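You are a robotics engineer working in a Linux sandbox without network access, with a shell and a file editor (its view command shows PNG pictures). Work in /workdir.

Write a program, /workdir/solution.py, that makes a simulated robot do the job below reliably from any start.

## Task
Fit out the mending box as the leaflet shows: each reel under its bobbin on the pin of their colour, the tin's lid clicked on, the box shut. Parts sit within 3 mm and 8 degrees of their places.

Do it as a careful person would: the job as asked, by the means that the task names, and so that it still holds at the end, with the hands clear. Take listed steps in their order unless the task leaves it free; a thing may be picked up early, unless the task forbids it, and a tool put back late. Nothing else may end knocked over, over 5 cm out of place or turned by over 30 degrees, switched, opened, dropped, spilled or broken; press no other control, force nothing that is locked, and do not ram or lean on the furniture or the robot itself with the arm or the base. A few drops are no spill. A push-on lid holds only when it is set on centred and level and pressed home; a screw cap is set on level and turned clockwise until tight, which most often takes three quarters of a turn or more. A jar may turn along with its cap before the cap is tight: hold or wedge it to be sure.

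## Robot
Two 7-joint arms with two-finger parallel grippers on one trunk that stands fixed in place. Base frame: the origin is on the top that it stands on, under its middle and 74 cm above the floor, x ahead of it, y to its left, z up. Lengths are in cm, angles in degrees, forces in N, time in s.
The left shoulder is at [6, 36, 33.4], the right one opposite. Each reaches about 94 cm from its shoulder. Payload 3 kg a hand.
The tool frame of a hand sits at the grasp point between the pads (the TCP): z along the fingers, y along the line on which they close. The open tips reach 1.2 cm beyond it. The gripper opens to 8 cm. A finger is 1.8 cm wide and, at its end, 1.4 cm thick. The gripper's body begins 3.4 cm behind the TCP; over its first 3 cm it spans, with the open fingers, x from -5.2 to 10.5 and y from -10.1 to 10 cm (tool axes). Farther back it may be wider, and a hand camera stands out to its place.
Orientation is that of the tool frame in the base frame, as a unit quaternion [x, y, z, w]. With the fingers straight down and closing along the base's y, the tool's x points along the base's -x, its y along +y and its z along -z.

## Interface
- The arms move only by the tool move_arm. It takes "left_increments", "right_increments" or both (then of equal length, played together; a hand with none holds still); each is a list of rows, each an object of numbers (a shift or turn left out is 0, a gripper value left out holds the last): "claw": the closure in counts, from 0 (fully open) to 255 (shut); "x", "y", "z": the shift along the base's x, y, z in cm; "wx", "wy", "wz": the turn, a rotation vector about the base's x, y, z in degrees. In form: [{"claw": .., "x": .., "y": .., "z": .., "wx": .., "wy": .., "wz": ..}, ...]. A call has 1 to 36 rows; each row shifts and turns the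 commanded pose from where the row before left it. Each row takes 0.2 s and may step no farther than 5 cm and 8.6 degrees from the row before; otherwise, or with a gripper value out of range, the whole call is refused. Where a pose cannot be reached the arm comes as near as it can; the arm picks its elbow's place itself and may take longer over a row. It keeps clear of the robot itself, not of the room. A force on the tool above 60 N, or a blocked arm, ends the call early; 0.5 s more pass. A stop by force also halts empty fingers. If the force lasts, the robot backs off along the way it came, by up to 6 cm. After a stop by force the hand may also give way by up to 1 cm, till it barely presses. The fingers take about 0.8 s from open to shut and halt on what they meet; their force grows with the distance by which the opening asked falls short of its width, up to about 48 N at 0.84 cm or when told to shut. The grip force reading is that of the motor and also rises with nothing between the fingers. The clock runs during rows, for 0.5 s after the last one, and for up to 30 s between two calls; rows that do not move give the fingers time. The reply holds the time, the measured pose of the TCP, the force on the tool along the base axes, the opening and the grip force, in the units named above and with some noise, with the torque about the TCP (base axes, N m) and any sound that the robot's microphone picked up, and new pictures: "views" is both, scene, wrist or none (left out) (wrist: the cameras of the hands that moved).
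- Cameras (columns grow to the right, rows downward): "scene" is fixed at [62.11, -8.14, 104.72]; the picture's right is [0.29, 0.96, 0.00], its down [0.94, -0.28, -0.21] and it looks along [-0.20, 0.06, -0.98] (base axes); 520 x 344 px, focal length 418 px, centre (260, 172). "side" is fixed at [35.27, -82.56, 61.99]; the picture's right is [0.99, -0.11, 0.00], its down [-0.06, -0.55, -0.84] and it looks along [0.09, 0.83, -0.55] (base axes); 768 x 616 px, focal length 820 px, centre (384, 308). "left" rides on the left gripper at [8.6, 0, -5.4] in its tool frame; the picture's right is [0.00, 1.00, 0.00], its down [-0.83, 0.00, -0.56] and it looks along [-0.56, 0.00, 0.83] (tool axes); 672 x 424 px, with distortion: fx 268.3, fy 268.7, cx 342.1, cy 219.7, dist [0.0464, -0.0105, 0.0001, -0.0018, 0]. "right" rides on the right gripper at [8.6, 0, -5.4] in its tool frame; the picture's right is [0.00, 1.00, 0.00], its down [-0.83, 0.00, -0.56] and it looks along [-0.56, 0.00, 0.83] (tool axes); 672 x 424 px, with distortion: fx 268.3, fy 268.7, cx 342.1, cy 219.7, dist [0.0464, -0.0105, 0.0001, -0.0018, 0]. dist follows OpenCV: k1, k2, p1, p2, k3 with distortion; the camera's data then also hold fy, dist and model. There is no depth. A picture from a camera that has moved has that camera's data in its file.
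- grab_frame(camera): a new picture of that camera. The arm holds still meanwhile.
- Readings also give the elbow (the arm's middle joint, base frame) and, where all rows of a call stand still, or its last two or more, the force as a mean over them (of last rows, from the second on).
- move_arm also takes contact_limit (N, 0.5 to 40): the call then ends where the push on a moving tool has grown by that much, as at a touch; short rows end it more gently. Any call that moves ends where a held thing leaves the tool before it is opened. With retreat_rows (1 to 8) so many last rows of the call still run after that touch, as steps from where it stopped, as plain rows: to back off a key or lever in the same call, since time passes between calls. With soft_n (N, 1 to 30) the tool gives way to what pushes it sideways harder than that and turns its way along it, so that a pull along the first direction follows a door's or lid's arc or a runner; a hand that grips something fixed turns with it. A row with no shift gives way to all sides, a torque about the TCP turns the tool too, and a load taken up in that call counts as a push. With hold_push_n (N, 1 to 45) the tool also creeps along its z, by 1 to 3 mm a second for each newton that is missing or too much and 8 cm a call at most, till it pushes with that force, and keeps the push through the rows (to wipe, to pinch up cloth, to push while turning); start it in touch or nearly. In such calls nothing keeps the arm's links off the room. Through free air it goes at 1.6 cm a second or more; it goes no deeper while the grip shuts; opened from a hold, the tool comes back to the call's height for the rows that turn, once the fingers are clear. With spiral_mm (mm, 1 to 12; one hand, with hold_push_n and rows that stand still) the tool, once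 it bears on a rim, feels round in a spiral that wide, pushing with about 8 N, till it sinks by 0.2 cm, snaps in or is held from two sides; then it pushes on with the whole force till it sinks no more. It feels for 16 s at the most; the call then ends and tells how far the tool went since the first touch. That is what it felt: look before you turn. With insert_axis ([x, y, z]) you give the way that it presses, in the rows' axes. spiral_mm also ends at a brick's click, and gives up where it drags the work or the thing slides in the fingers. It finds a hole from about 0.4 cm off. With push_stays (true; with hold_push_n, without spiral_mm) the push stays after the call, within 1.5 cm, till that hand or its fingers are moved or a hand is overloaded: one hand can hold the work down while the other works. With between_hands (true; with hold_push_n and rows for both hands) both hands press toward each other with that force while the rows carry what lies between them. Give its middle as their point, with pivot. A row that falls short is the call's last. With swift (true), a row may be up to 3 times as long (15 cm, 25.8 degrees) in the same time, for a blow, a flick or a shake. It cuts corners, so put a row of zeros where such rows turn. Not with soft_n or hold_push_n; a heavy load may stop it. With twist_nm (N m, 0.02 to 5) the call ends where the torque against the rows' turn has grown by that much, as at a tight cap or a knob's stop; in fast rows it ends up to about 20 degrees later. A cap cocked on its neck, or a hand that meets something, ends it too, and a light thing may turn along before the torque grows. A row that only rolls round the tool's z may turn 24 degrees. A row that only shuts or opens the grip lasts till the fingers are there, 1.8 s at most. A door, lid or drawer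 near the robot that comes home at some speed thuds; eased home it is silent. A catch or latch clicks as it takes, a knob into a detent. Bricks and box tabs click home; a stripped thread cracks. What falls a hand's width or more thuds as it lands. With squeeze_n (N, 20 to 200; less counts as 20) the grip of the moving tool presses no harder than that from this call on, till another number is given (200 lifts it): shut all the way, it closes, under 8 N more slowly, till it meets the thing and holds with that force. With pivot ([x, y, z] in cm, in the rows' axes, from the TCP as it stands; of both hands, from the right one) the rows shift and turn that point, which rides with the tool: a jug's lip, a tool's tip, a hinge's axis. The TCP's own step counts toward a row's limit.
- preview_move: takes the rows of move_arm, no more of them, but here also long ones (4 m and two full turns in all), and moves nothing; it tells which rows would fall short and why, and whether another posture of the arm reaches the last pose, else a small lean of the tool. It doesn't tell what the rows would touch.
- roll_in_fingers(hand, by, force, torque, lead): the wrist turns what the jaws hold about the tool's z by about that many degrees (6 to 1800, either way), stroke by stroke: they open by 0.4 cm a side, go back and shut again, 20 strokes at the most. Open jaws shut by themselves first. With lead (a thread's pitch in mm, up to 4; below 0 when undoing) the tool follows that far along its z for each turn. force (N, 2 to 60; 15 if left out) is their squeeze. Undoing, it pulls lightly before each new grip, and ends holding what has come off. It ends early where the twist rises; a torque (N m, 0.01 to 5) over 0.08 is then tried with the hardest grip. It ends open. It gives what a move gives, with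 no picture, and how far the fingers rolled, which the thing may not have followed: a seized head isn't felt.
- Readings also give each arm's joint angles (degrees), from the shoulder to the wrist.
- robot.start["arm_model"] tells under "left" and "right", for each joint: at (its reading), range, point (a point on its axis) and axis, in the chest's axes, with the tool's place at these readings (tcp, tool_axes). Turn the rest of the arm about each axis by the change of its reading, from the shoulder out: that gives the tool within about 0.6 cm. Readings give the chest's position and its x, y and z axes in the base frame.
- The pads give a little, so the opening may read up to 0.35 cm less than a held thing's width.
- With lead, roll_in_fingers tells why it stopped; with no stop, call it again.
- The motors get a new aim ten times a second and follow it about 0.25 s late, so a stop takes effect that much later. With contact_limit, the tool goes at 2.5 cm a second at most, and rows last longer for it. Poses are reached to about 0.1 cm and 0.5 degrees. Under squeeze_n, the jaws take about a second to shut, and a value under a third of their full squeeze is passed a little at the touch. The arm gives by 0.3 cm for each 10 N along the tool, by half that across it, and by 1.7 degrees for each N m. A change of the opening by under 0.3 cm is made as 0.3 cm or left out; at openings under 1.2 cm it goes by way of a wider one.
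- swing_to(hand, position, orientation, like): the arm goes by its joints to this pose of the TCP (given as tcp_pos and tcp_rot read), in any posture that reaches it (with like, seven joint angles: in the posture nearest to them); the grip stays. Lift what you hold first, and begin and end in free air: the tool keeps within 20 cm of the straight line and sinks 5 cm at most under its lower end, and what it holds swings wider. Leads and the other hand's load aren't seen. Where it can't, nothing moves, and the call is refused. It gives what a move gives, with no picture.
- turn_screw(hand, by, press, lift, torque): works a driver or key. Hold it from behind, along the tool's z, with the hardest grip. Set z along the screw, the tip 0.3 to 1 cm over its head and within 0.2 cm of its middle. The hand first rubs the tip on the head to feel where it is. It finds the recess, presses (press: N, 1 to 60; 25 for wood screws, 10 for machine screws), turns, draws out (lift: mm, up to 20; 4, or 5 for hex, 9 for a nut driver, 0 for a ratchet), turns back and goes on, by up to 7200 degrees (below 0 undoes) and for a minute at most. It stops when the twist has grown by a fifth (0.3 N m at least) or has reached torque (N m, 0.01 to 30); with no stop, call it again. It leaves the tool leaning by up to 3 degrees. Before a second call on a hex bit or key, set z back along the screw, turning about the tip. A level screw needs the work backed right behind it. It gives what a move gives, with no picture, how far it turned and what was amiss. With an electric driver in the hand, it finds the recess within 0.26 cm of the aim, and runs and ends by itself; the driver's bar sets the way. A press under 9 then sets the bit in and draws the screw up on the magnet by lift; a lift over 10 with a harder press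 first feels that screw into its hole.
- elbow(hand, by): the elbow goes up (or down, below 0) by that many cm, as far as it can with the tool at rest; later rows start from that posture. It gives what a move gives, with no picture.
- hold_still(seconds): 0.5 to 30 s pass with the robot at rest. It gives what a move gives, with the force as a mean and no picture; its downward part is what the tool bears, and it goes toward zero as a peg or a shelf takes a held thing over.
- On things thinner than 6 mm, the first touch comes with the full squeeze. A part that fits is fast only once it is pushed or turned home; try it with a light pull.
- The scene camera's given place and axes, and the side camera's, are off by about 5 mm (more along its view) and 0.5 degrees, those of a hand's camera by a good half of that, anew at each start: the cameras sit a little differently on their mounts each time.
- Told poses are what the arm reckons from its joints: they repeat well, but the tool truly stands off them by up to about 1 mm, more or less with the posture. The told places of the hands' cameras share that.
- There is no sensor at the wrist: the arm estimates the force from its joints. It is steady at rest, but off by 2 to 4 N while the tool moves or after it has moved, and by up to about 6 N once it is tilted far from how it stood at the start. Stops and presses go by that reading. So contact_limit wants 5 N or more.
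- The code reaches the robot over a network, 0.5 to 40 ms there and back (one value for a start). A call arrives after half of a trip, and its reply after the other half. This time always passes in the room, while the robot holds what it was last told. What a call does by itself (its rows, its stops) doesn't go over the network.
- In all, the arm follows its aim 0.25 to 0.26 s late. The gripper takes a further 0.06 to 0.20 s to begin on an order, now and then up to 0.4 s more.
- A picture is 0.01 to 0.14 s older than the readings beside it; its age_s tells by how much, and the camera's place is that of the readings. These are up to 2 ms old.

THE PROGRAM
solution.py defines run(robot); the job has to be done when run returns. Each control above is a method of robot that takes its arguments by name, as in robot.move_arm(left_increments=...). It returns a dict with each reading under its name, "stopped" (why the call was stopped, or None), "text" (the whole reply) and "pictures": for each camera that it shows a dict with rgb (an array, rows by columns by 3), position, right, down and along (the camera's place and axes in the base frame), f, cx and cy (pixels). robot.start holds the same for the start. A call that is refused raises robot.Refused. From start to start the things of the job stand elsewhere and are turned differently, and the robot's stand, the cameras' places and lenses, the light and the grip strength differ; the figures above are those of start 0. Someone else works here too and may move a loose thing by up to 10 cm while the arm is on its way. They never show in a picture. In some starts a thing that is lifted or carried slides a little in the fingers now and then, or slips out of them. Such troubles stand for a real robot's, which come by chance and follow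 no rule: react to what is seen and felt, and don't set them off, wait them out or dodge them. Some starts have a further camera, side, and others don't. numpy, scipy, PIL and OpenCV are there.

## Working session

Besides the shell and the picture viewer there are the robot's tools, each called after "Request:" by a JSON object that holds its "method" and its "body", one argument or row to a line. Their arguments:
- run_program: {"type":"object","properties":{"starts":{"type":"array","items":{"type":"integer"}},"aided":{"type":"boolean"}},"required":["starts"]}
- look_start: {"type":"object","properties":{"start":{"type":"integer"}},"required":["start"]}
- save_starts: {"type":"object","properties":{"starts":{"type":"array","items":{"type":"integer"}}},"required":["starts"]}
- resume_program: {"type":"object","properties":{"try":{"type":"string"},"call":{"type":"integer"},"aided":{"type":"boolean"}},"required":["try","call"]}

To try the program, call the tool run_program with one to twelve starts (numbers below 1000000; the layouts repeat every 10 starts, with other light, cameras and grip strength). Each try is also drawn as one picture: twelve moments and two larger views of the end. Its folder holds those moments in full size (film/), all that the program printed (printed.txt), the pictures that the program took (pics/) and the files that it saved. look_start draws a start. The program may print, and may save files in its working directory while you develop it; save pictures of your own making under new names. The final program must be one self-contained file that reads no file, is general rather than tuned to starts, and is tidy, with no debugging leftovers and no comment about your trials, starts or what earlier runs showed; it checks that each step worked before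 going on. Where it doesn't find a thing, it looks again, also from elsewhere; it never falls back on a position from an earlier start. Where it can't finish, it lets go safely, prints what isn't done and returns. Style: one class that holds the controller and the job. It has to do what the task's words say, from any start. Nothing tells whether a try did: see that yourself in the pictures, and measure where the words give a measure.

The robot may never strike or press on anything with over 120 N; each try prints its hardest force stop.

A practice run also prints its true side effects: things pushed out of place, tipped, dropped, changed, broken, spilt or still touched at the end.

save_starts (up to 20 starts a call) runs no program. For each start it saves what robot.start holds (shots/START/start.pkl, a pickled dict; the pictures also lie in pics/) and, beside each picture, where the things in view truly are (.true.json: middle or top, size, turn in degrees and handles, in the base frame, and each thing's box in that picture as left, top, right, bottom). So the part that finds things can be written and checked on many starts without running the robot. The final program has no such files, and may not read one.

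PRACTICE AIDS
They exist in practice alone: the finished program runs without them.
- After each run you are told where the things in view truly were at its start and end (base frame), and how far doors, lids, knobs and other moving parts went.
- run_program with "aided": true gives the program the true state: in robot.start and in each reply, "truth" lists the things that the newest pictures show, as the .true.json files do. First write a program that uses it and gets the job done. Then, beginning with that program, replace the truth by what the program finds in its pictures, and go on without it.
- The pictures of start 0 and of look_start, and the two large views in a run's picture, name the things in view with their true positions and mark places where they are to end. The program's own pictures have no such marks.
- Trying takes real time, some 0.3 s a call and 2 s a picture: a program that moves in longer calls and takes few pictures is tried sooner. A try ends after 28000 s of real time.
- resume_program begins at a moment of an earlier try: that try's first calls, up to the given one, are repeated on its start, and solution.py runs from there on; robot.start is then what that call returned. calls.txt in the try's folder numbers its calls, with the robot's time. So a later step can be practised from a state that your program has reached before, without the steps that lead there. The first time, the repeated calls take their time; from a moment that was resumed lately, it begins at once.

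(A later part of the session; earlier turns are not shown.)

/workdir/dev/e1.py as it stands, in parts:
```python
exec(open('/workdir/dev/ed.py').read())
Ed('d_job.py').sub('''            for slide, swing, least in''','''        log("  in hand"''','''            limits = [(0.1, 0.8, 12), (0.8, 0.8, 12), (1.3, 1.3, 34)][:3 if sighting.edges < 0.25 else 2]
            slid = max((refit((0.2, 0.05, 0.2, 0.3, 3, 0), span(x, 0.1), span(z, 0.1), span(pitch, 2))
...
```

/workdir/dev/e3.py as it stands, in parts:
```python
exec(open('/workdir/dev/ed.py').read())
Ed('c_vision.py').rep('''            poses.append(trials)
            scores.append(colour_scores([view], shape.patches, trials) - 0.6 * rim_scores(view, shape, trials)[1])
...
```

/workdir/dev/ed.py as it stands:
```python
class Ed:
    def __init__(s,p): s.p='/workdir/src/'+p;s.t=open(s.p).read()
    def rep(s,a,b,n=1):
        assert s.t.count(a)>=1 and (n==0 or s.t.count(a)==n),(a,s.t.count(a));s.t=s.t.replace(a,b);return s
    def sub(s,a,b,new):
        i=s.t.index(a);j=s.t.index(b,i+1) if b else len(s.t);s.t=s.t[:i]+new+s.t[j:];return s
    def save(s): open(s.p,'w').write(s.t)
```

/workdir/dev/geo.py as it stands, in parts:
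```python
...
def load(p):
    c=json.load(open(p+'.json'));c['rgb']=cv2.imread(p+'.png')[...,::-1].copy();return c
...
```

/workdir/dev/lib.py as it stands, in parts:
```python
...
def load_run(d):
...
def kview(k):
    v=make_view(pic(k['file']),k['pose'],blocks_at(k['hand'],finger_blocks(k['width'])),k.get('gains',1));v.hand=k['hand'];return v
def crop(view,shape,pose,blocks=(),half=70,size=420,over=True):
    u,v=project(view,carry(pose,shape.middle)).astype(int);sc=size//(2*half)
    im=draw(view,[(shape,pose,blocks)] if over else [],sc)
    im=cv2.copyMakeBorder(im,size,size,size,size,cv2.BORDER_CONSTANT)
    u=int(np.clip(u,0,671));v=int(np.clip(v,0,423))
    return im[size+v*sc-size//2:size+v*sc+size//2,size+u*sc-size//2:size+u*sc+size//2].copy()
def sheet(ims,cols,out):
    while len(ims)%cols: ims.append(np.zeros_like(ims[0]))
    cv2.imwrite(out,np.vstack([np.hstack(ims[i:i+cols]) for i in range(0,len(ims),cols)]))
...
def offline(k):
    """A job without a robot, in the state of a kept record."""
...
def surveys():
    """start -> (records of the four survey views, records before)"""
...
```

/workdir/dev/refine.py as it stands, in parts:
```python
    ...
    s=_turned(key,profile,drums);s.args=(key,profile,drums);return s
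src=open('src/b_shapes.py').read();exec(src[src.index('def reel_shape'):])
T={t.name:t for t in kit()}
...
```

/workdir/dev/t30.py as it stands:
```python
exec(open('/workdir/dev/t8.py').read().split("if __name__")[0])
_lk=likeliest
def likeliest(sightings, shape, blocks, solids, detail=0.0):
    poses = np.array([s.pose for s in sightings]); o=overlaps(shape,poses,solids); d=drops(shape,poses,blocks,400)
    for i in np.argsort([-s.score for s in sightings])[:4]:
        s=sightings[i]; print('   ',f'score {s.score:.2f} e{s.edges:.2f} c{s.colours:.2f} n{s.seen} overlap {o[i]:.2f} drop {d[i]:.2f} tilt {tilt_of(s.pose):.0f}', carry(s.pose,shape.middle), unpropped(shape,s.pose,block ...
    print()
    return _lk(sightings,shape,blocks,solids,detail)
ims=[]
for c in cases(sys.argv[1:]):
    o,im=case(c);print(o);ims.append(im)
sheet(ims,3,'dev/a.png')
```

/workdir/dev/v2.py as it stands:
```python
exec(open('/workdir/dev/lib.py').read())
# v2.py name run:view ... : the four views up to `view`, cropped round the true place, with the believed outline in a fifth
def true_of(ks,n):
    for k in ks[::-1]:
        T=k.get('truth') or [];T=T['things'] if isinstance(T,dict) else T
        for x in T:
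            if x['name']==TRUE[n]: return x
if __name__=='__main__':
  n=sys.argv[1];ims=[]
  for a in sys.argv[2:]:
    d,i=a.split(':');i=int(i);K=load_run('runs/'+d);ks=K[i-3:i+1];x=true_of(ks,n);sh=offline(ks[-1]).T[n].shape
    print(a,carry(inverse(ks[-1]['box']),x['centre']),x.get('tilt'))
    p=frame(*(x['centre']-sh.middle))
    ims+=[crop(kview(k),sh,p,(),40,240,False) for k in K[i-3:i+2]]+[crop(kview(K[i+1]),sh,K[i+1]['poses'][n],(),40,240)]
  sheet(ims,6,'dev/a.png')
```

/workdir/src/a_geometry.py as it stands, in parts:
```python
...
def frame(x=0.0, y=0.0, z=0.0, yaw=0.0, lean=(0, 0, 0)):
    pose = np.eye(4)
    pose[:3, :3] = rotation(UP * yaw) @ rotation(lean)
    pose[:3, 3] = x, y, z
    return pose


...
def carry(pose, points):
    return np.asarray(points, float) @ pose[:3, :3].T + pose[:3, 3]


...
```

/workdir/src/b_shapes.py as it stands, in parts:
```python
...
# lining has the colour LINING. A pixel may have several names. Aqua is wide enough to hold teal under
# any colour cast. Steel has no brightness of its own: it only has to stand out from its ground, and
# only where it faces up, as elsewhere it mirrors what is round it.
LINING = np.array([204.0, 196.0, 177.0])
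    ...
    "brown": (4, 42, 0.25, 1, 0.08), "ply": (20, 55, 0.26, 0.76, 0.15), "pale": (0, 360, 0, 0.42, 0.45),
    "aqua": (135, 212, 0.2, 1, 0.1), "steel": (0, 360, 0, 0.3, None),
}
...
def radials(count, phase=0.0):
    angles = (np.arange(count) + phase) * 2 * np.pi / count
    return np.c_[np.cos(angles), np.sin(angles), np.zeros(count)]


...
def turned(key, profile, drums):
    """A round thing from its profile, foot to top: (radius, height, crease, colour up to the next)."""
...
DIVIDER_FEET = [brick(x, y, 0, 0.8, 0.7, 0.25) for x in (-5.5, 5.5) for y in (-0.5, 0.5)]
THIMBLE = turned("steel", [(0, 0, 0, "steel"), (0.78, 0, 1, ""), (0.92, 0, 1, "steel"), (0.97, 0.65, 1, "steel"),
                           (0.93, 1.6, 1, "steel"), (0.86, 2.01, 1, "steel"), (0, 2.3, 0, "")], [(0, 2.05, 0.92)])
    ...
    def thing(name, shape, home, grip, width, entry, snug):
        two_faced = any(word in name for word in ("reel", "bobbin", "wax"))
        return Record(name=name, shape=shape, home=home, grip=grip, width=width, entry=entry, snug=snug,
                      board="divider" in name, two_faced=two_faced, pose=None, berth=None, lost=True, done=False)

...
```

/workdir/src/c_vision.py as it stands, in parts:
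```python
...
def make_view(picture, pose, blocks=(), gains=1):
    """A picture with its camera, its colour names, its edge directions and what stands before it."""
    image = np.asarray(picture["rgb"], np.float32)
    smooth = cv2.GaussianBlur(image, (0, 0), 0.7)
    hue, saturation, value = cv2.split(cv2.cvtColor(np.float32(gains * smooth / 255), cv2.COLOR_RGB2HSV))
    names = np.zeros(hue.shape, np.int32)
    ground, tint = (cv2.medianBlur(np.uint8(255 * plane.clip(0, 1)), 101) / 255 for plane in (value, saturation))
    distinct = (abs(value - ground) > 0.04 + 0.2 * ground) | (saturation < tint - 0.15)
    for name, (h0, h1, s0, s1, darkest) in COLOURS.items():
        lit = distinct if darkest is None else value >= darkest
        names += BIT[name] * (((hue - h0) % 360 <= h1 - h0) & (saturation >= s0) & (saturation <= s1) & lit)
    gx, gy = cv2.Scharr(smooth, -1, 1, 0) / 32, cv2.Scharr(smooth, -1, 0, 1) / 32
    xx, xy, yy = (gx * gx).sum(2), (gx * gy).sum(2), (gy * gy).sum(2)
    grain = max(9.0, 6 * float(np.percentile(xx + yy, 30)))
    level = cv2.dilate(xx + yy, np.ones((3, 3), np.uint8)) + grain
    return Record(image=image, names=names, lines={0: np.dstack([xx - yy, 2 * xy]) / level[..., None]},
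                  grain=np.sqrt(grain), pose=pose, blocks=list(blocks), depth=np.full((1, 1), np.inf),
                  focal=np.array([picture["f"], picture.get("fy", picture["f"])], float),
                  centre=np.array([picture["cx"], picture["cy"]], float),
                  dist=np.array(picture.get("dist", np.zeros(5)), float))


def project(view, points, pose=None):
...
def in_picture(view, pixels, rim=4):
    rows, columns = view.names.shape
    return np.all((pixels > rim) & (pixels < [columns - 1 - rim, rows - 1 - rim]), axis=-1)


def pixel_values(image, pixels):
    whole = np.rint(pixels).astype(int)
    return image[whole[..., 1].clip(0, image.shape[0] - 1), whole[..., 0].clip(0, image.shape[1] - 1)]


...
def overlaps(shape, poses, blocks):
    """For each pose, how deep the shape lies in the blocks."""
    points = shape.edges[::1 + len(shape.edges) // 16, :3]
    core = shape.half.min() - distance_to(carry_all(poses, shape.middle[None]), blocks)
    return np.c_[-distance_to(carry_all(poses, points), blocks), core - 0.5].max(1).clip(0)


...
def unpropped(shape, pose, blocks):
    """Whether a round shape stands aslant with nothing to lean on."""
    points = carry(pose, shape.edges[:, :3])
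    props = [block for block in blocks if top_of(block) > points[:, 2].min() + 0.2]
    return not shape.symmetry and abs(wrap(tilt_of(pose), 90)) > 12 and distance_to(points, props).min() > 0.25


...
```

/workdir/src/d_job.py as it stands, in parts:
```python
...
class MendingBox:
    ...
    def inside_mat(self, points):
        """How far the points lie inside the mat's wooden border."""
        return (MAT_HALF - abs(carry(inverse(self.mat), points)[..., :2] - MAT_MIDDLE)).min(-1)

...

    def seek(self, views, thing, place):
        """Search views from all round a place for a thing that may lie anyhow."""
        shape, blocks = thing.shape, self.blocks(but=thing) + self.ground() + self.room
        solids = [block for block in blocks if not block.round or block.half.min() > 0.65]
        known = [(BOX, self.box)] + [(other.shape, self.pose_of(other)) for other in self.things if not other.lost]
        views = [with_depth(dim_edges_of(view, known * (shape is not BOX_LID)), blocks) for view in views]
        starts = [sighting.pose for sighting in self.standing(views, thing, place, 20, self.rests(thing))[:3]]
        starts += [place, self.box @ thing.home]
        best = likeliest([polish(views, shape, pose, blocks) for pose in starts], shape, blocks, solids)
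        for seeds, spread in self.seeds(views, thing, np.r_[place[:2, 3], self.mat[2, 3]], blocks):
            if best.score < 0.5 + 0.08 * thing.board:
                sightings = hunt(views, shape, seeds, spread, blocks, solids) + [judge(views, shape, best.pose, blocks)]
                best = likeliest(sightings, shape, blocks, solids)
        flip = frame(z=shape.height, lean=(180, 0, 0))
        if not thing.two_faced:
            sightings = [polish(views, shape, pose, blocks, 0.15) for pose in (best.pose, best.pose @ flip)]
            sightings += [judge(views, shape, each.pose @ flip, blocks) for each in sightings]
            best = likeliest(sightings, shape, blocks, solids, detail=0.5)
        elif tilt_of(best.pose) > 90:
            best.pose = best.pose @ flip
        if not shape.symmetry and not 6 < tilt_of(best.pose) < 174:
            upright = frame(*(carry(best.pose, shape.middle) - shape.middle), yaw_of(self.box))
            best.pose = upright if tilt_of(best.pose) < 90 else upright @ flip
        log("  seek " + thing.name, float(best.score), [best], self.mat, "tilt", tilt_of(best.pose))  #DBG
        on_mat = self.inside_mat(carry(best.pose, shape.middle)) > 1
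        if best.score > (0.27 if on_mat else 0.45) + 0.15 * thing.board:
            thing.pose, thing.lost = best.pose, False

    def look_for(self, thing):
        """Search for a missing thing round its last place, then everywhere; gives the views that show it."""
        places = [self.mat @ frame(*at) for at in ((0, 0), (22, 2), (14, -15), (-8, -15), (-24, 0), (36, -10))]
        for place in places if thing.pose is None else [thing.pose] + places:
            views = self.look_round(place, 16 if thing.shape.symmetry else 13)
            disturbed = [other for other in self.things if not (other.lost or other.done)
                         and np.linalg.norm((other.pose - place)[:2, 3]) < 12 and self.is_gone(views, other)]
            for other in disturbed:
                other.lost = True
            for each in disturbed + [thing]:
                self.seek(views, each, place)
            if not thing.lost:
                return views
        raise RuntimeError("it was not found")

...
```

```bash
cd /workdir && cp -r src old/src8 && cat > dev/e.py <<'E'
exec(open('/workdir/dev/ed.py').read())
Ed('c_vision.py').rep("core = shape.half.min() - distance_to","core = min(*shape.half, 1.5) - distance_to").rep("points[:, 2].min() + 0.2]\n    return not shape","points[:, 2].min() + 0.35]\n    return not shape").save()
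e=Ed('d_job.py')
e.rep('''    def seek(self, views, thing, place):
        """Search views from all round a place for a thing that may lie anyhow."""''','''    def seek(self, views, thing, place, enough=0.27):
        """Search views from all round a place for a thing that may lie anyhow; gives the likeliest sighting."""''')
e.rep('''        on_mat = self.inside_mat(carry(best.pose, shape.middle)) > 1
        if best.score > (0.27 if on_mat else 0.45) + 0.15 * thing.board:
            thing.pose, thing.lost = best.pose, False
''','''        if self.inside_mat(carry(best.pose, shape.middle)) < 2:
            best.score *= 0.65
        if best.score > enough + 0.15 * thing.board:
            thing.pose, thing.lost = best.pose, False
        return best

    def places_for(self, thing, sightings):
        """Where to look for a thing, and how sure to be there: its last place, everywhere, its likeliest sighting."""
        if thing.pose is not None:
            yield thing.pose, 0.27
        for at in ((0, 0), (22, 2), (14, -15), (-8, -15), (-24, 0), (36, -10)):
            yield self.mat @ frame(*at), 0.27
        yield max(sightings, key=lambda sighting: sighting.score).pose, 0.17
''')
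e.rep('''        """Search for a missing thing round its last place, then everywhere; gives the views that show it."""
        places = [self.mat @ frame(*at) for at in ((0, 0), (22, 2), (14, -15), (-8, -15), (-24, 0), (36, -10))]
        for place in places if thing.pose is None else [thing.pose] + places:
''','''        """Search for a missing thing, and for what it may have knocked; gives the views that show it."""
        sightings = []
        for place, enough in self.places_for(thing, sightings):
''')
e.rep('''            for each in disturbed + [thing]:
                self.seek(views, each, place)
''','''            for other in disturbed:
                self.seek(views, other, place)
            sightings.append(self.seek(views, thing, place, enough))
''')
e.save()
E
python3 dev/e.py; for s in 710 712 714 716 717; do echo == $s; grep -n "seek \(thimble\|wax\)" runs/021_start$s/log.txt | head -9 | cut -c1-150; done
```

```text
== 710
258:[v98]   seek thimble 0.10 e0.21 c0.49 [  7.7  -12.88   0.37] yaw 73.8 axis [45. -4.] tilt 45.30
259:[v102]   seek thimble 0.23 e0.26 c0.87 [  8.89 -13.43   0.14] yaw 66.4 axis [-7.7 22.1] tilt 23.59
262:[v106]   seek thimble 0.31 e0.38 c0.87 [  8.44 -14.05   0.6 ] yaw 130.9 axis [18.6 48.9] tilt 54.93
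269:[v115]   seek thimble 0.22 e0.25 c0.90 [  9.05 -12.22   0.42] yaw -14.8 axis [-14.8 -26.7] tilt 31.16
270:[v119]   seek thimble 0.19 e0.24 c0.79 [  9.02 -12.6   -0.26] yaw -0.3 axis [-13.7  12.1] tilt 18.49
273:[v123]   seek thimble 0.32 e0.39 c0.93 [  8.29 -13.94   0.53] yaw 134.3 axis [24.8 41. ] tilt 51.18
286:[v131]   seek thimble 0.23 e0.23 c0.99 [ 12.97 -12.03  -0.22] yaw 122.9 axis [-17.9 -15.4] tilt 23.98
287:[v135]   seek thimble 0.16 e0.19 c1.00 [-7.59 13.19  4.23] yaw 42.0 axis [ 37.6 -36.4] tilt 58.36
290:[v139]   seek thimble 0.27 e0.34 c0.82 [ 11.73 -13.4    0.6 ] yaw 150.6 axis [33.9 48.2] tilt 68.67
== 712
236:[v93]   seek thimble 0.45 e0.45 c1.00 [15.99 -9.92  0.05] yaw 0.2 axis [0. 0.] tilt 0.00
266:[v111]   seek wax cake 0.26 e0.28 c0.95 [8.88 1.49 0.8 ] yaw 90.2 axis [ 7.2 15.7] tilt 17.36
267:[v115]   seek wax cake 0.29 e0.33 c1.00 [ -5.04 -21.63   0.36] yaw -20.7 axis [  0.4 -31.7] tilt 31.73
270:[v119]   seek wax cake 0.38 e0.44 c1.00 [ 29.25 -20.48   0.31] yaw 3.3 axis [ -0.1 -30.1] tilt 30.08
278:[v128]   seek wax cake 0.24 e0.25 c1.00 [  2.14 -23.21   0.31] yaw -0.6 axis [  1.1 -64.8] tilt 64.87
279:[v132]   seek wax cake 0.30 e0.35 c0.99 [ -6.19 -21.96   0.05] yaw -43.6 axis [  1.7 -34.8] tilt 34.85
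282:[v136]   seek wax cake 0.39 e0.45 c1.00 [ 29.71 -19.63   0.83] yaw 5.1 axis [ -0.1 -29.8] tilt 29.85
303:[v149]   seek wax cake 0.25 e0.31 c1.00 [  8.1  -27.93   0.46] yaw -123.7 axis [-28.2   0.3] tilt 28.19
304:[v153]   seek wax cake 0.30 e0.33 c0.92 [9.52 2.33 0.98] yaw 108.3 axis [-26.  -29.8] tilt 41.50
== 714
249:[v96]   seek thimble 0.16 e0.25 c0.90 [12.94  9.25  1.  ] yaw -89.6 axis [-84.3   2.5] tilt 84.88
250:[v100]   seek thimble 0.16 e0.30 c0.82 [ -1.51 -18.85   0.07] yaw -24.7 axis [  0.1 -33.1] tilt 33.06
253:[v104]   seek thimble 0.14 e0.17 c1.00 [ 25.32 -24.6    1.79] yaw -136.3 axis [-0.1 27.8] DOWN tilt 152.25
255:[v108]   seek thimble 0.33 e0.57 c1.00 [ 8.59 12.5   4.35] yaw 105.4 axis [76.7 10.7] tilt 97.77
256:[v112]   seek thimble 0.23 e0.45 c1.00 [-10.01   8.23   6.6 ] yaw -69.4 axis [-16.3 -20.5] DOWN tilt 153.28
258:[v116]   seek thimble 0.19 e0.22 c0.86 [-19.86  14.53   6.12] yaw -49.3 axis [-17.5 -29.5] DOWN tilt 144.76
263:[v120]   seek thimble 0.09 e0.15 c0.60 [ 23.03 -22.29   1.21] yaw -151.1 axis [-0.1 48.3] tilt 48.27
267:[v128]   seek thimble 0.20 e0.28 c0.99 [-17.01   9.44   1.78] yaw 4.6 axis [ -1.4 -45.2] DOWN tilt 134.79
268:[v132]   seek thimble 0.16 e0.19 c0.92 [24.94 -6.08  2.78] yaw -125.9 axis [-62.4   9.7] tilt 64.37
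== 716
247:[v93]   seek thimble 0.26 e0.43 c0.60 [1.61 1.53 1.05] yaw 0.4 axis [0. 0.] tilt 0.00
248:[v97]   seek thimble 0.27 e0.45 c0.60 [1.62 1.51 1.  ] yaw 0.4 axis [0. 0.] tilt 0.00
251:[v101]   seek thimble 0.16 e0.22 c0.93 [ 28.6  -23.03  -0.11] yaw 138.7 axis [26.2 49.9] tilt 62.00
253:[v105]   seek thimble 0.18 e0.32 c0.99 [13.4  13.81  4.76] yaw 27.5 axis [  4.6 -82.3] tilt 96.14
254:[v109]   seek thimble 0.24 e0.28 c0.92 [ 10.65 -24.31   1.68] yaw -163.0 axis [ 0.3 61.7] tilt 118.31
256:[v113]   seek thimble 0.11 e0.14 c0.91 [-36.67  10.26   0.89] yaw 1.7 axis [  0.5 -85.5] tilt 94.46
261:[v117]   seek thimble 0.09 e0.17 c0.62 [ 23.31 -22.29   1.48] yaw -157.7 axis [-0.4 47.7] tilt 47.69
265:[v125]   seek thimble 0.24 e0.42 c0.56 [1.62 1.55 1.06] yaw 0.3 axis [0. 0.] tilt 0.00
266:[v129]   seek thimble 0.17 e0.20 c0.93 [25.01 -5.36  2.83] yaw -76.0 axis [-57.8 -17.5] tilt 63.91
== 717
241:[v93]   seek thimble 0.20 e0.23 c0.98 [23.95 -5.03  0.65] yaw 42.4 axis [ 22.4 -11.6] tilt 25.54
242:[v97]   seek thimble 0.06 e0.15 c0.40 [-11.3   -2.4    3.31] yaw 91.4 axis [52.4  5. ] DOWN tilt 127.19
245:[v101]   seek thimble 0.27 e0.32 c0.97 [4.38 2.28 6.38] yaw 108.7 axis [28.8  0. ] DOWN tilt 151.24
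252:[v110]   seek thimble 0.19 e0.25 c0.88 [  5.68 -18.5    0.39] yaw -30.8 axis [ -2.3 -29.5] tilt 29.58
253:[v114]   seek thimble 0.11 e0.19 c0.66 [10.17  9.19  4.69] yaw -89.6 axis [-73.4  -2.7] tilt 73.61
256:[v118]   seek thimble 0.07 e0.10 c0.71 [35.45 -9.6   1.56] yaw -49.4 axis [-47.2 -18.6] tilt 53.11
258:[v122]   seek thimble 0.10 e0.10 c0.97 [26.16 -8.18  3.21] yaw -124.3 axis [-55.7  34.3] tilt 90.60
259:[v126]   seek thimble 0.24 e0.31 c0.79 [-18.97 -24.81   0.64] yaw -71.0 axis [-2.3 59.9] DOWN tilt 120.00
261:[v130]   seek thimble 0.26 e0.30 c0.89 [-5.51 -5.09  2.13] yaw 94.5 axis [33.   0.1] tilt 33.05
```

```bash
cd /workdir && timeout 570 python3 dev/t8.py runs/021_start711:183 runs/021_start712:93,111,115,119,132,136,153 runs/021_start710:98,106,139 runs/021_start714:96,100,108 runs/021_start716:93,109 runs/021_start717:93,101,110
```

```text
021_start711 v183 45s was 0.18 box's lid 0.65 e0.65 c1.00 n869 [-0.34 -7.27  2.9 ] yaw -4 tilt 14.34 err None
021_start712 v93 33s was 0.45 thimble 0.43 e0.43 c1.00 n414 [15.99 -9.95  2.07] yaw 40 tilt 180.00 err (0.18, 0)
021_start712 v111 30s was 0.26 wax cake 0.27 e0.29 c0.95 n241 [9.31 2.23 0.95] yaw -15 tilt 29.36 err (0.19, 90)
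021_start712 v115 31s was 0.29 wax cake 0.28 e0.32 c0.98 n151 [  7.63 -21.76   0.18] yaw 7 tilt 36.34 err (7.33, 90)
021_start712 v119 30s was 0.38 wax cake 0.30 e0.36 c1.00 n132 [ 29.09 -20.83   0.11] yaw -115 tilt 30.42 err (7.33, 90)
021_start712 v132 30s was 0.30 wax cake 0.29 e0.31 c0.92 n219 [9.58 2.26 0.97] yaw 135 tilt 38.85 err (0.3, 90)
021_start712 v136 29s was 0.39 wax cake 0.40 e0.46 c1.00 n148 [ 28.96 -20.8    0.14] yaw -30 tilt 30.25 err (30.61, 90)
021_start712 v153 31s was 0.30 wax cake 0.28 e0.30 c0.93 n216 [9.51 2.26 0.95] yaw 117 tilt 36.62 err (0.27, 90)
021_start710 v98 32s was 0.10 thimble 0.20 e0.22 c0.89 n230 [  9.41 -14.01   0.18] yaw 16 tilt 46.90 err (14.04, 90)
021_start710 v106 31s was 0.31 thimble 0.25 e0.26 c0.96 n217 [  9.08 -12.37   1.94] yaw -50 tilt 173.28 err (14.04, 90)
021_start710 v139 31s was 0.27 thimble 0.28 e0.31 c1.00 n235 [ 12.35 -12.34   1.46] yaw -50 tilt 134.37 err (1.11, 90)
021_start714 v96 31s was 0.16 thimble 0.19 e0.24 c0.81 n303 [ 9.6  -4.73  1.44] yaw -128 tilt 87.34 err (8.73, 90)
021_start714 v100 30s was 0.16 thimble 0.22 e0.24 c0.90 n293 [ 9.62 -4.76  1.49] yaw -128 tilt 91.00 err (8.73, 90)
021_start714 v108 30s was 0.33 thimble 0.37 e0.44 c0.83 n242 [ 9.65 -4.82  1.55] yaw -131 tilt 90.59 err (0.21, 90)
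021_start716 v93 32s was 0.26 thimble 0.42 e0.43 c0.97 n399 [1.62 1.53 2.87] yaw -161 tilt 180.00 err (0.24, 180)
021_start716 v109 30s was 0.24 thimble 0.23 e0.24 c0.98 n199 [-27.51 -23.91   0.19] yaw -80 tilt 105.00 err (3.8, 180)
021_start717 v93 31s was 0.20 thimble 0.29 e0.38 c0.77 n329 [ 6.89 -2.58  1.47] yaw 31 tilt 88.68 err (0.06, 90)
021_start717 v101 30s was 0.27 thimble 0.21 e0.22 c0.95 n208 [ 6.97 -2.7   1.34] yaw 36 tilt 85.58 err (4.59, 90)
021_start717 v110 30s was 0.19 thimble 0.31 e0.39 c0.79 n342 [ 6.89 -2.56  1.48] yaw 30 tilt 88.36 err (0.07, 90)
```

View /workdir/dev/a.png

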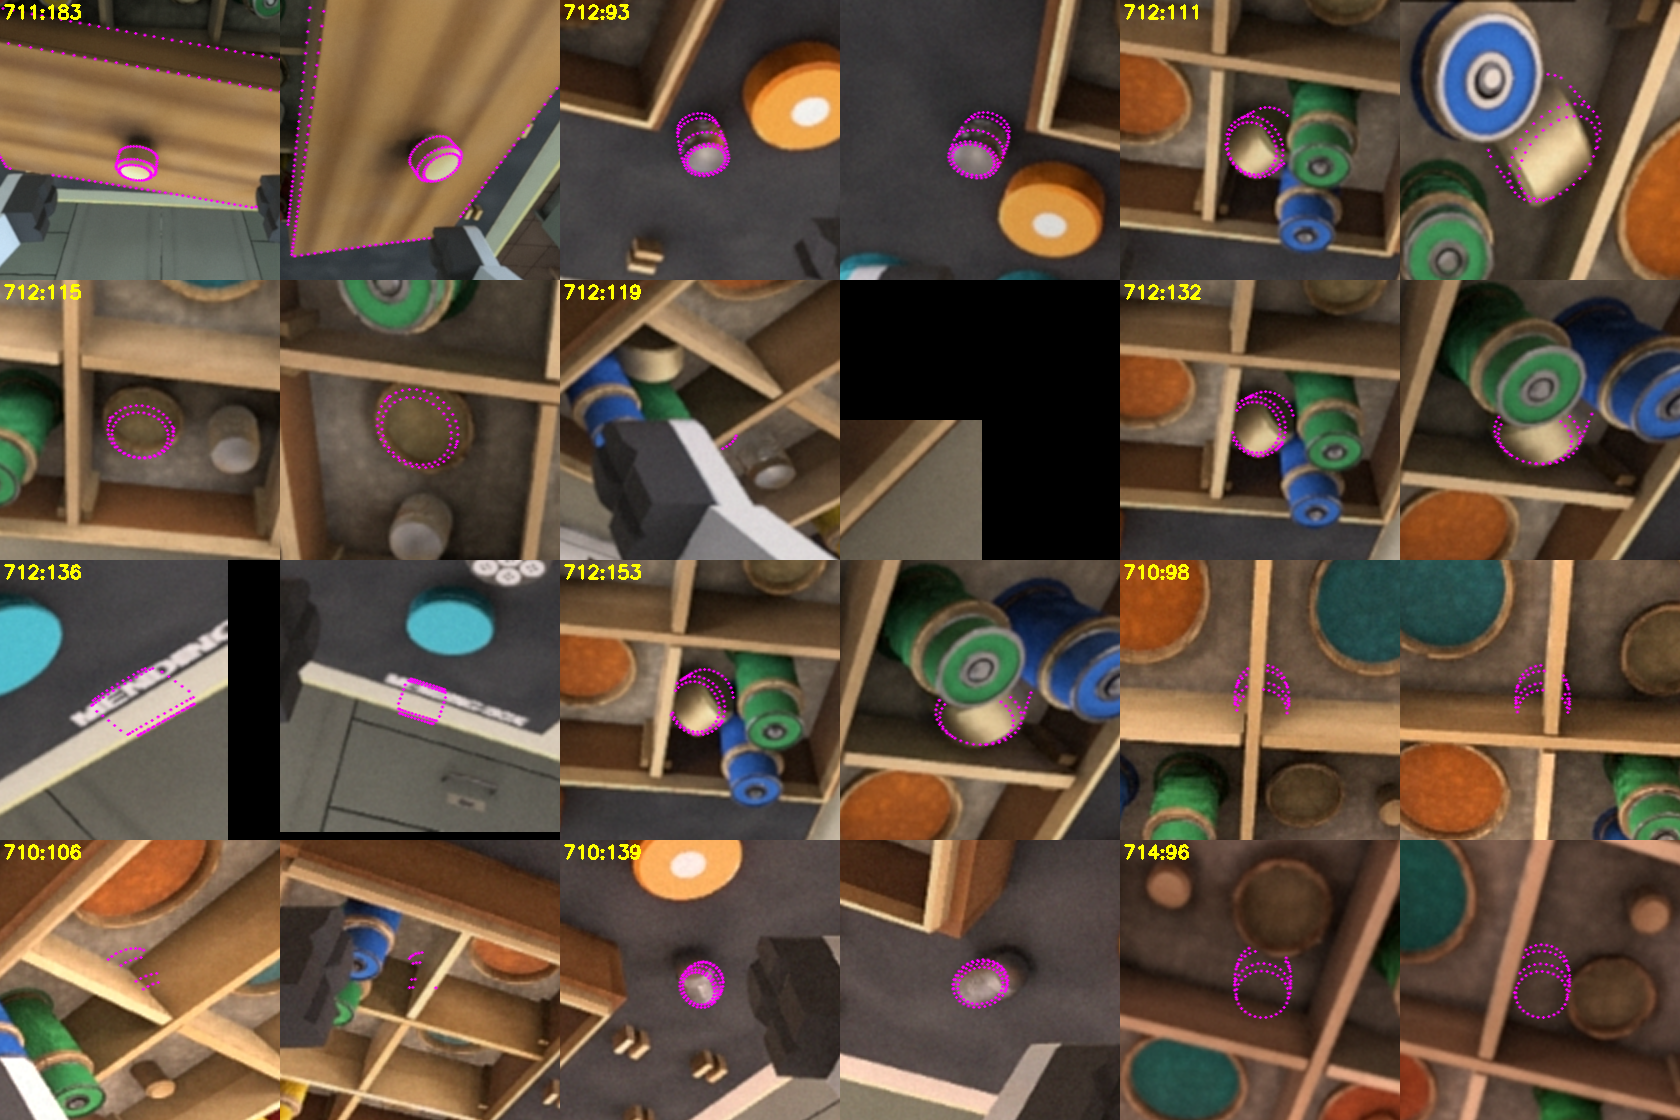

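```bash
cd /workdir && cat dev/t25.py; python3 dev/t30.py runs/021_start712:93,111 2>&1 | cut -c1-170
```

```text
exec(open('/workdir/dev/v2.py').read().split("if __name__")[0])
import multiprocessing as mp
cv2.setNumThreads(1)
C=[('021_start710',98,'thimble'),('021_start710',102,'thimble'),('021_start710',106,'thimble'),('021_start714',96,'thimble'),('021_start714',100,'thimble'),('021_start716',93,'thimble'),('021_start717',93,'thimble'),('021_start717',97,'thimble'),('021_start712',111,'wax cake'),('021_start712',115,'wax cake')]
def one(c):
    d,i,n=c;K=load_run('runs/'+d);ks=K[i-3:i+1];j=offline(ks[-1]);t=j.T[n];t.lost=True;sh=t.shape;x=true_of(ks,n)
    blocks=j.blocks(but=t)+j.ground()+j.room;solids=[b for b in blocks if not b.round or b.half.min()>.65]
    known=[(BOX,j.box)]+[(o.shape,j.pose_of(o)) for o in j.things if not o.lost]
    V=[with_depth(dim_edges_of(kview(k),known),blocks) for k in ks]
    P=[frame(*x['centre'],y,(x['tilt'],0,0))@frame(*-sh.middle) for y in range(0,360,10)]
    S=sorted([judge(V,sh,p,blocks) for p in P],key=lambda s:-s.edges)[:5]
    b=clearest(*[polish(V,sh,s.pose,blocks,.15) for s in S]);L=likeliest([b],sh,blocks,solids)
    r=np.array([rim_scores(v,sh,b.pose[None],2) for v in V])[:,:,0]
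    return f"{d[4:]}:{i} e{b.edges:.2f} c{b.colours:.2f} n{b.seen} score {L.score:.2f} err {np.linalg.norm(carry(b.pose,sh.middle)-x['centre']):.2f} tilt {tilt_of(b.pose):.0f} rim {r[:,0]} spill {r[:,1]} col {colour_scores(V,sh.patches,b.pose[None])} e {np.array([judge([v],sh,b.pose,blocks).edges for v in V])}"
print('\n'.join(mp.Pool(2).map(one,C,1)))
    score 0.47 e0.47 c1.00 n343 overlap 0.00 drop 0.03 tilt 1 [57.57  6.49  1.93] False
    score 0.47 e0.47 c1.00 n343 overlap 0.00 drop 0.03 tilt 1 [57.57  6.49  1.93] False
    score 0.46 e0.46 c1.00 n342 overlap 0.00 drop 0.03 tilt 1 [57.57  6.49  1.93] False
    score 0.00 e0.24 c0.01 n215 overlap 0.35 drop 0.00 tilt 9 [34.95  6.35  2.2 ] False

    score 0.47 e0.47 c1.00 n343 overlap 0.00 drop 0.03 tilt 1 [57.57  6.49  1.93] False
    score 0.46 e0.46 c1.00 n344 overlap 0.00 drop 0.04 tilt 1 [57.56  6.49  1.94] False
    score 0.41 e0.41 c1.00 n435 overlap 0.13 drop 0.00 tilt 176 [57.57  6.46  1.76] False
    score 0.25 e0.26 c0.98 n422 overlap 0.00 drop 0.00 tilt 149 [57.88  6.51  1.86] True

    score 0.47 e0.47 c1.00 n344 overlap 0.00 drop 0.02 tilt 3 [57.54  6.48  1.94] False
    score 0.47 e0.47 c1.00 n343 overlap 0.00 drop 0.03 tilt 1 [57.57  6.49  1.93] False
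    score 0.46 e0.46 c1.00 n343 overlap 0.00 drop 0.02 tilt 2 [57.55  6.47  1.94] False
    score 0.43 e0.43 c1.00 n419 overlap 0.14 drop 0.00 tilt 176 [57.57  6.46  1.74] False

    score 0.47 e0.47 c1.00 n343 overlap 0.00 drop 0.03 tilt 2 [57.55  6.48  1.94] False
    score 0.47 e0.47 c1.00 n339 overlap 0.00 drop 0.02 tilt 2 [57.56  6.47  1.93] False
    score 0.47 e0.47 c1.00 n344 overlap 0.00 drop 0.02 tilt 3 [57.54  6.48  1.94] False
    score 0.42 e0.42 c1.00 n419 overlap 0.16 drop 0.00 tilt 176 [57.58  6.46  1.73] False

    score 0.47 e0.47 c1.00 n343 overlap 0.00 drop 0.03 tilt 2 [57.55  6.48  1.94] False
    score 0.43 e0.43 c1.00 n414 overlap 0.14 drop 0.00 tilt 176 [57.58  6.46  1.73] False
    score 0.27 e0.27 c1.00 n437 overlap 0.00 drop 0.05 tilt 178 [57.55  6.48  1.94] False
    score 0.26 e0.26 c1.00 n292 overlap 0.19 drop 0.00 tilt 4 [57.58  6.46  1.73] False

021_start712 v93 30s was 0.45 thimble 0.43 e0.43 c1.00 n414 [15.99 -9.95  2.07] yaw 40 tilt 180.00 err (0.18, 0)
    score 0.27 e0.27 c1.00 n58 overlap 1.14 drop 0.00 tilt 9 [37.84  8.54  0.92] False
    score 0.19 e0.19 c0.99 n169 overlap 1.25 drop 0.00 tilt 24 [37.53  9.32  0.97] False

    score 0.27 e0.27 c1.00 n58 overlap 1.14 drop 0.00 tilt 9 [37.84  8.54  0.92] False
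    score 0.26 e0.28 c0.92 n247 overlap 0.03 drop 0.00 tilt 154 [44.78 11.15  2.45] False
    score 0.25 e0.25 c1.00 n143 overlap 0.10 drop 0.00 tilt 120 [17.34  1.11  1.55] False
    score 0.24 e0.26 c0.93 n246 overlap 0.10 drop 0.00 tilt 78 [44.97 11.34  2.43] False

    score 0.34 e0.34 c1.00 n58 overlap 1.48 drop 0.00 tilt 133 [19.34  4.3   0.88] False
    score 0.30 e0.31 c0.97 n123 overlap 0.35 drop 0.00 tilt 26 [18.69 -4.13  4.87] False
    score 0.29 e0.29 c1.00 n143 overlap 0.16 drop 0.00 tilt 50 [17.53  1.65  1.64] False
    score 0.28 e0.28 c1.00 n104 overlap 1.11 drop 0.00 tilt 167 [37.77  8.63  0.92] False

    score 0.33 e0.33 c1.00 n110 overlap 0.06 drop 0.00 tilt 43 [17.07  2.54  3.64] False
    score 0.30 e0.33 c0.92 n126 overlap 0.00 drop 0.00 tilt 153 [19.32 -4.21  5.14] True
    score 0.30 e0.32 c0.93 n91 overlap 0.59 drop 0.00 tilt 46 [16.35  2.35  3.12] False
    score 0.30 e0.30 c0.99 n89 overlap 0.50 drop 0.00 tilt 46 [20.01  4.06  1.51] False

021_start712 v111 59s was 0.26 wax cake 0.27 e0.29 c0.95 n241 [9.31 2.23 0.95] yaw -15 tilt 29.36 err (0.19, 90)
```

```bash
cd /workdir && cat > dev/t31.py <<'E'
exec(open('/workdir/dev/lib.py').read())
# close-ups of the thimble from truth
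ims=[]
for d,i in [('runs/021_start712',93),('runs/021_start710',106),('runs/021_start716',93),('runs/021_start717',110),('runs/021_start714',108)]:
    K=load_run(d);ks=K[i-3:i+1]
    cs=[]
    for k in ks:
        T=k.get('truth') or [];T=T['things'] if isinstance(T,dict) else T
        cs+=[x for x in T if x['name']=='thimble']
    print(d,[(x['centre'],x.get('tilt'),x.get('yaw')) for x in cs])
    for k in ks:
        v=kview(k);c=np.array(cs[0]['centre'])
        ims.append(crop(v,THIMBLE,frame(*(c-THIMBLE.middle)),half=35,size=280,over=False))
print(cs[0])
sheet(ims,4,'dev/a.png')
E
python3 dev/t31.py
```

```text
runs/021_start712 [([57.6, 6.4, 1.9], 0, 28.0), ([57.6, 6.4, 1.9], 0, 28.0), ([57.6, 6.4, 1.9], 0, 28.0), ([57.6, 6.4, 1.9], 0, 28.0)]
runs/021_start710 [([49.8, -2.3, 1.8], 90, 24.0), ([49.8, -2.3, 1.8], 90, 24.0), ([49.8, -2.3, 1.8], 90, 24.0), ([49.8, -2.3, 1.8], 90, 24.0)]
runs/021_start716 [([42.5, 9.1, 1.9], 180, 155.0), ([42.5, 9.1, 1.9], 180, 155.0), ([42.5, 9.1, 1.9], 180, 155.0), ([42.5, 9.1, 1.9], 180, 155.0)]
runs/021_start717 [([45.1, 5.7, 2.0], 90, 72.0), ([45.1, 5.7, 2.0], 90, 72.0), ([45.1, 5.7, 2.0], 90, 72.0), ([45.1, 5.7, 2.0], 90, 72.0)]
runs/021_start714 [([52.2, 12.6, 1.5], 90, 92.0), ([52.2, 12.6, 1.5], 90, 92.0), ([52.2, 12.6, 1.5], 90, 92.0), ([52.2, 12.6, 1.5], 90, 92.0)]
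{'name': 'thimble', 'centre': [52.2, 12.6, 1.5], 'size': [1.9, 1.9, 2.2], 'yaw': 92.0, 'tilt': 90, 'foot_top_z': [0.4, 2.7]}
```

View /workdir/dev/a.png

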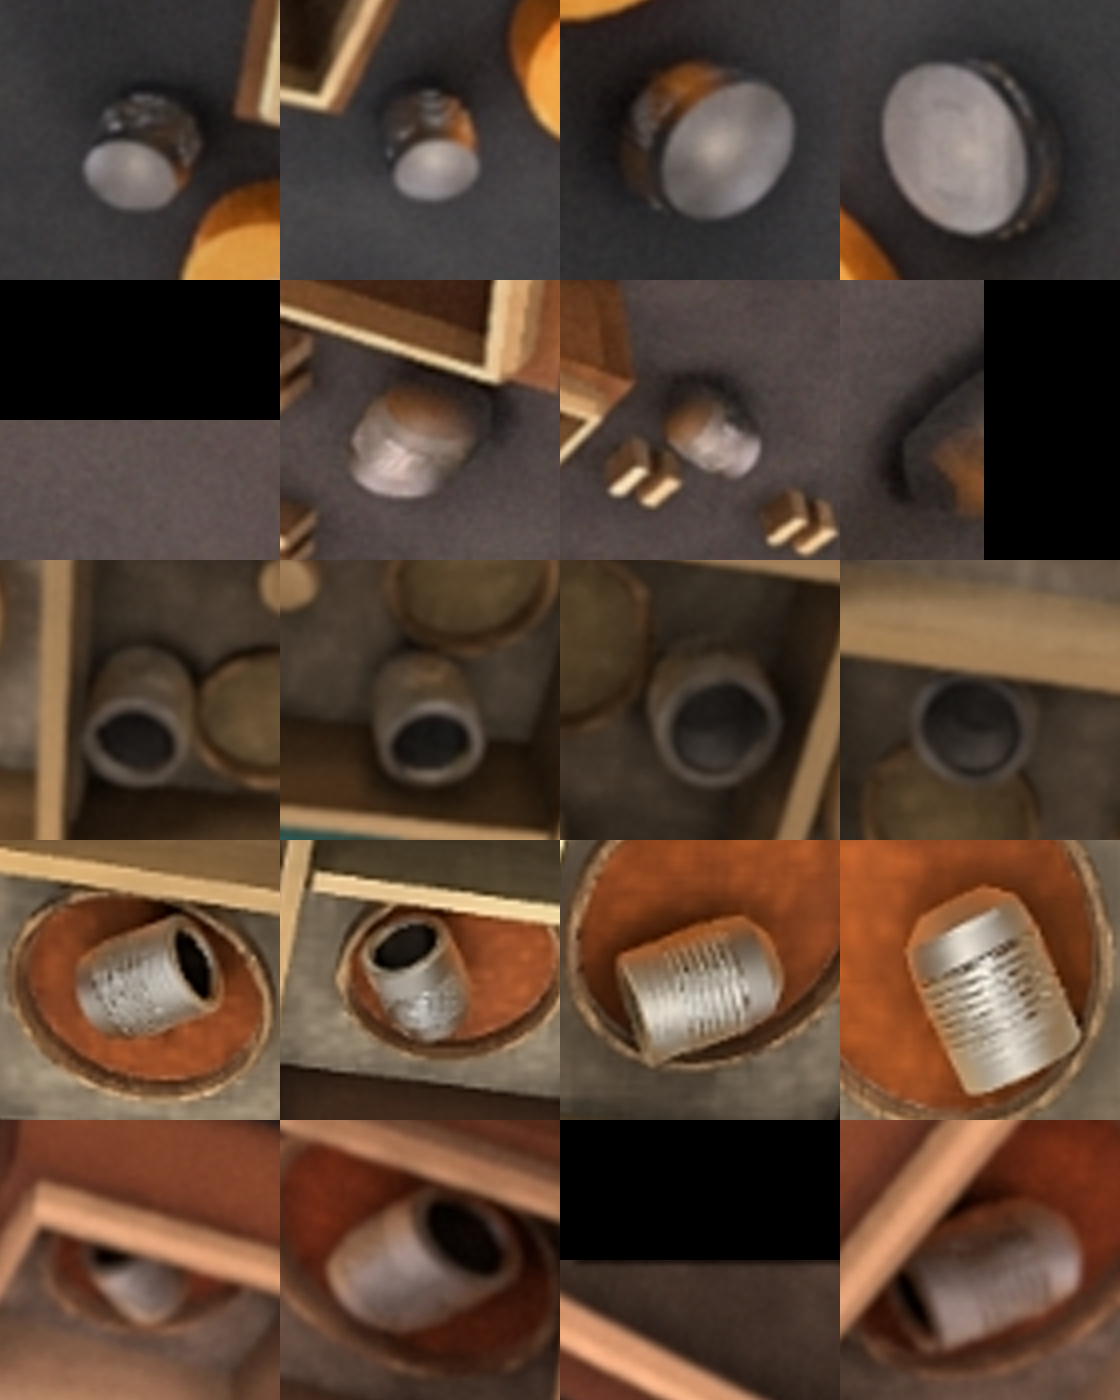

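```bash
cd /workdir && cat > dev/t32.py <<'E'
exec(open('/workdir/dev/lib.py').read())
out=[]
for s,(ks,before) in surveys().items():
    j=offline(ks[-1]);
    try: T=[t for f in glob.glob(f'/workdir/shots/{s%10}/pics/*.true.json') for t in json.load(open(f))['things'] if t['name']=='thimble'][0]
    except Exception: continue
    d=ks[0]['file'].split('/pics')[0];K=load_run(d);p=next((k['poses']['thimble'] for k in K if k['poses']['thimble'] is not None),None)
    if p is None: continue
    r=[]
    for k in ks[:2]:
        v=kview(k);val=(cv2.GaussianBlur(v.image,(0,0),.7)*k['gains']/255).max(2);g=cv2.medianBlur(np.uint8(255*val.clip(0,1)),101)/255
        px=project(v,carry(p,np.array([[0,0,2.3]])+.4*radials(8)))
        if in_picture(v,px).all(): r.append((np.median(pixel_values(val,px)),np.median(pixel_values(g,px))))
    out.append((min(a/b for a,b in r),s,np.round(r,2).tolist()))
for o in sorted(out)[:14]: print(o)
print(len(out))
E
python3 dev/t32.py
```

```text
(np.float64(1.8020903178553425), 716, [[0.44, 0.25], [0.6, 0.26]])
(np.float64(1.8624693027453472), 45, [[0.46, 0.25], [0.53, 0.23]])
(np.float64(1.8673310967472498), 40, [[0.61, 0.33], [0.58, 0.28]])
(np.float64(1.8767641227214709), 2, [[0.57, 0.3], [0.63, 0.29]])
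(np.float64(1.9113577087402345), 26, [[0.56, 0.29], [0.65, 0.28]])
(np.float64(1.9121490057583512), 714, [[0.56, 0.29], [0.63, 0.26]])
(np.float64(1.9133089462734199), 11, [[0.52, 0.27], [0.53, 0.26]])
(np.float64(1.9206743599834566), 28, [[0.62, 0.32], [0.68, 0.29]])
(np.float64(1.9415673749508282), 29, [[0.53, 0.27], [0.61, 0.28]])
(np.float64(1.9462291877491726), 22, [[0.55, 0.28], [0.6, 0.26]])
(np.float64(1.9473576888047686), 701, [[0.56, 0.29], [0.66, 0.28]])
(np.float64(1.955058401960697), 0, [[0.53, 0.27], [0.66, 0.3]])
(np.float64(1.9608121498082562), 14, [[0.54, 0.27], [0.63, 0.28]])
(np.float64(1.9646303960675706), 1, [[0.62, 0.32], [0.6, 0.28]])
71
```

```bash
cd /workdir && cat > dev/e.py <<'E'
exec(open('/workdir/dev/ed.py').read())
Ed('c_vision.py').rep('''    distinct = (abs(value - ground) > 0.04 + 0.2 * ground) | (saturation < tint - 0.15)
''','''    shaded, greyer = value < 0.72 * ground, saturation < tint - 0.15
    distinct = {"shade": shaded, "steel": (value > 0.04 + 1.2 * ground) | greyer & ~shaded}
''').rep("lit = distinct if darkest is None else value >= darkest","lit = distinct.get(name, value >= darkest)").save()
Ed('b_shapes.py').rep('"steel": (0, 360, 0, 0.3, None),','"steel": (0, 360, 0, 0.3, 0), "shade": (0, 360, 0, 1, 0),').rep('turned("steel", [(0, 0, 0, "steel")','turned("steel", [(0, 0, 0, "shade")').rep('''# any colour cast. Steel has no brightness of its own: it only has to stand out from its ground, and
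# only where it faces up, as elsewhere it mirrors what is round it.''','''# any colour cast. Steel and shade are told by how they stand out from their ground; steel only where
# it faces up, as elsewhere it mirrors what is round it.''').save()
E
python3 dev/e.py; python3 dev/t25.py; timeout 450 python3 dev/t8.py runs/021_start712:93 runs/021_start710:98,102,106,139 runs/021_start714:96,100,108 runs/021_start716:93,109 runs/021_start717:93,101,110
```

```text
start710:98 e0.29 c0.90 n259 score 0.26 err 0.08 tilt 90 rim [0.3  0.21 0.25 0.  ] spill [0.   0.12 0.   0.  ] col [0.9] e [0.23 0.22 0.37 0.  ]
start710:102 e0.28 c0.95 n245 score 0.27 err 0.10 tilt 90 rim [0.   0.25 0.21 0.3 ] spill [0.   0.   0.12 0.  ] col [0.95] e [0.   0.42 0.25 0.16]
start710:106 e0.33 c0.95 n170 score 0.20 err 0.50 tilt 68 rim [0.   0.3  0.23 0.02] spill [0. 0. 0. 0.] col [0.96] e [0.   0.34 0.32 0.08]
start714:96 e0.23 c0.58 n314 score 0.13 err 0.33 tilt 80 rim [0.11 0.11 0.09 0.15] spill [0.31 0.31 0.25 0.  ] col [0.59] e [0.17 0.08 0.21 0.34]
start714:100 e0.24 c0.87 n291 score 0.21 err 0.11 tilt 90 rim [0.32 0.35 0.18 0.16] spill [0.12 0.19 0.38 0.19] col [0.87] e [0.24 0.29 0.26 0.13]
start716:93 e0.44 c0.84 n399 score 0.37 err 0.24 tilt 179 rim [0.25 0.31 0.29 0.13] spill [0.   0.06 0.   0.  ] col [0.85] e [0.36 0.46 0.48 0.43]
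start717:93 e0.37 c0.81 n328 score 0.30 err 0.06 tilt 89 rim [0.27 0.31 0.28 0.28] spill [0. 0. 0. 0.] col [0.83] e [0.34 0.47 0.28 0.36]
start717:97 e0.40 c0.82 n325 score 0.33 err 0.08 tilt 89 rim [0.27 0.3  0.22 0.17] spill [0. 0. 0. 0.] col [0.82] e [0.37 0.44 0.42 0.35]
start712:111 e0.38 c0.82 n220 score 0.31 err 0.12 tilt 92 rim [0.16 0.1  0.22 0.23] spill [0.56 0.38 0.75 0.75] col [0.71] e [0.24 0.44 0.49 0.33]
start712:115 e0.28 c0.87 n223 score 0.24 err 0.23 tilt 90 rim [0.1  0.19 0.15 0.08] spill [0.69 0.88 0.62 0.62] col [0.79] e [0.22 0.43 0.32 0.14]
021_start712 v93 36s was 0.45 thimble 0.47 e0.47 c1.00 n342 [15.99 -9.92  0.04] yaw 0 tilt 0.00 err (0.09, 0)
021_start710 v98 35s was 0.10 thimble 0.25 e0.27 c0.90 n257 [  8.54 -13.87   0.95] yaw 165 tilt 90.16 err (14.04, 90)
021_start710 v102 34s was 0.23 thimble 0.27 e0.28 c0.95 n245 [  8.55 -13.83   0.99] yaw 166 tilt 90.14 err (14.04, 90)
021_start710 v106 33s was 0.31 thimble 0.25 e0.31 c0.90 n159 [  9.02 -12.62  -0.19] yaw -0 tilt 8.31 err (14.04, 90)
021_start710 v139 32s was 0.27 thimble 0.22 e0.33 c0.94 n234 [ 11.71 -13.41   0.6 ] yaw 141 tilt 69.76 err (1.72, 90)
021_start714 v96 32s was 0.16 thimble 0.19 e0.34 c0.80 n211 [ 8.47 -4.46  0.06] yaw -49 tilt 23.17 err (8.73, 90)
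021_start714 v100 36s was 0.16 thimble 0.21 e0.24 c0.87 n293 [ 9.62 -4.75  1.49] yaw -128 tilt 90.53 err (8.73, 90)
021_start714 v108 36s was 0.33 thimble 0.41 e0.45 c0.91 n240 [ 9.64 -4.82  1.53] yaw -130 tilt 90.10 err (0.19, 90)
021_start716 v93 34s was 0.26 thimble 0.36 e0.43 c0.84 n404 [1.63 1.53 2.87] yaw -161 tilt 180.00 err (0.24, 180)
021_start716 v109 34s was 0.24 thimble 0.20 e0.44 c0.80 n175 [ 14.66 -21.37   1.07] yaw 3 tilt 49.26 err (3.8, 180)
021_start717 v93 36s was 0.20 thimble 0.30 e0.37 c0.82 n328 [ 6.89 -2.59  1.47] yaw 31 tilt 88.56 err (0.06, 90)
021_start717 v101 36s was 0.27 thimble 0.23 e0.23 c1.00 n207 [ 8.31 -2.82  0.62] yaw -12 tilt 19.94 err (4.59, 90)
021_start717 v110 41s was 0.19 thimble 0.33 e0.41 c0.80 n342 [ 6.89 -2.56  1.48] yaw 29 tilt 88.47 err (0.07, 90)
```

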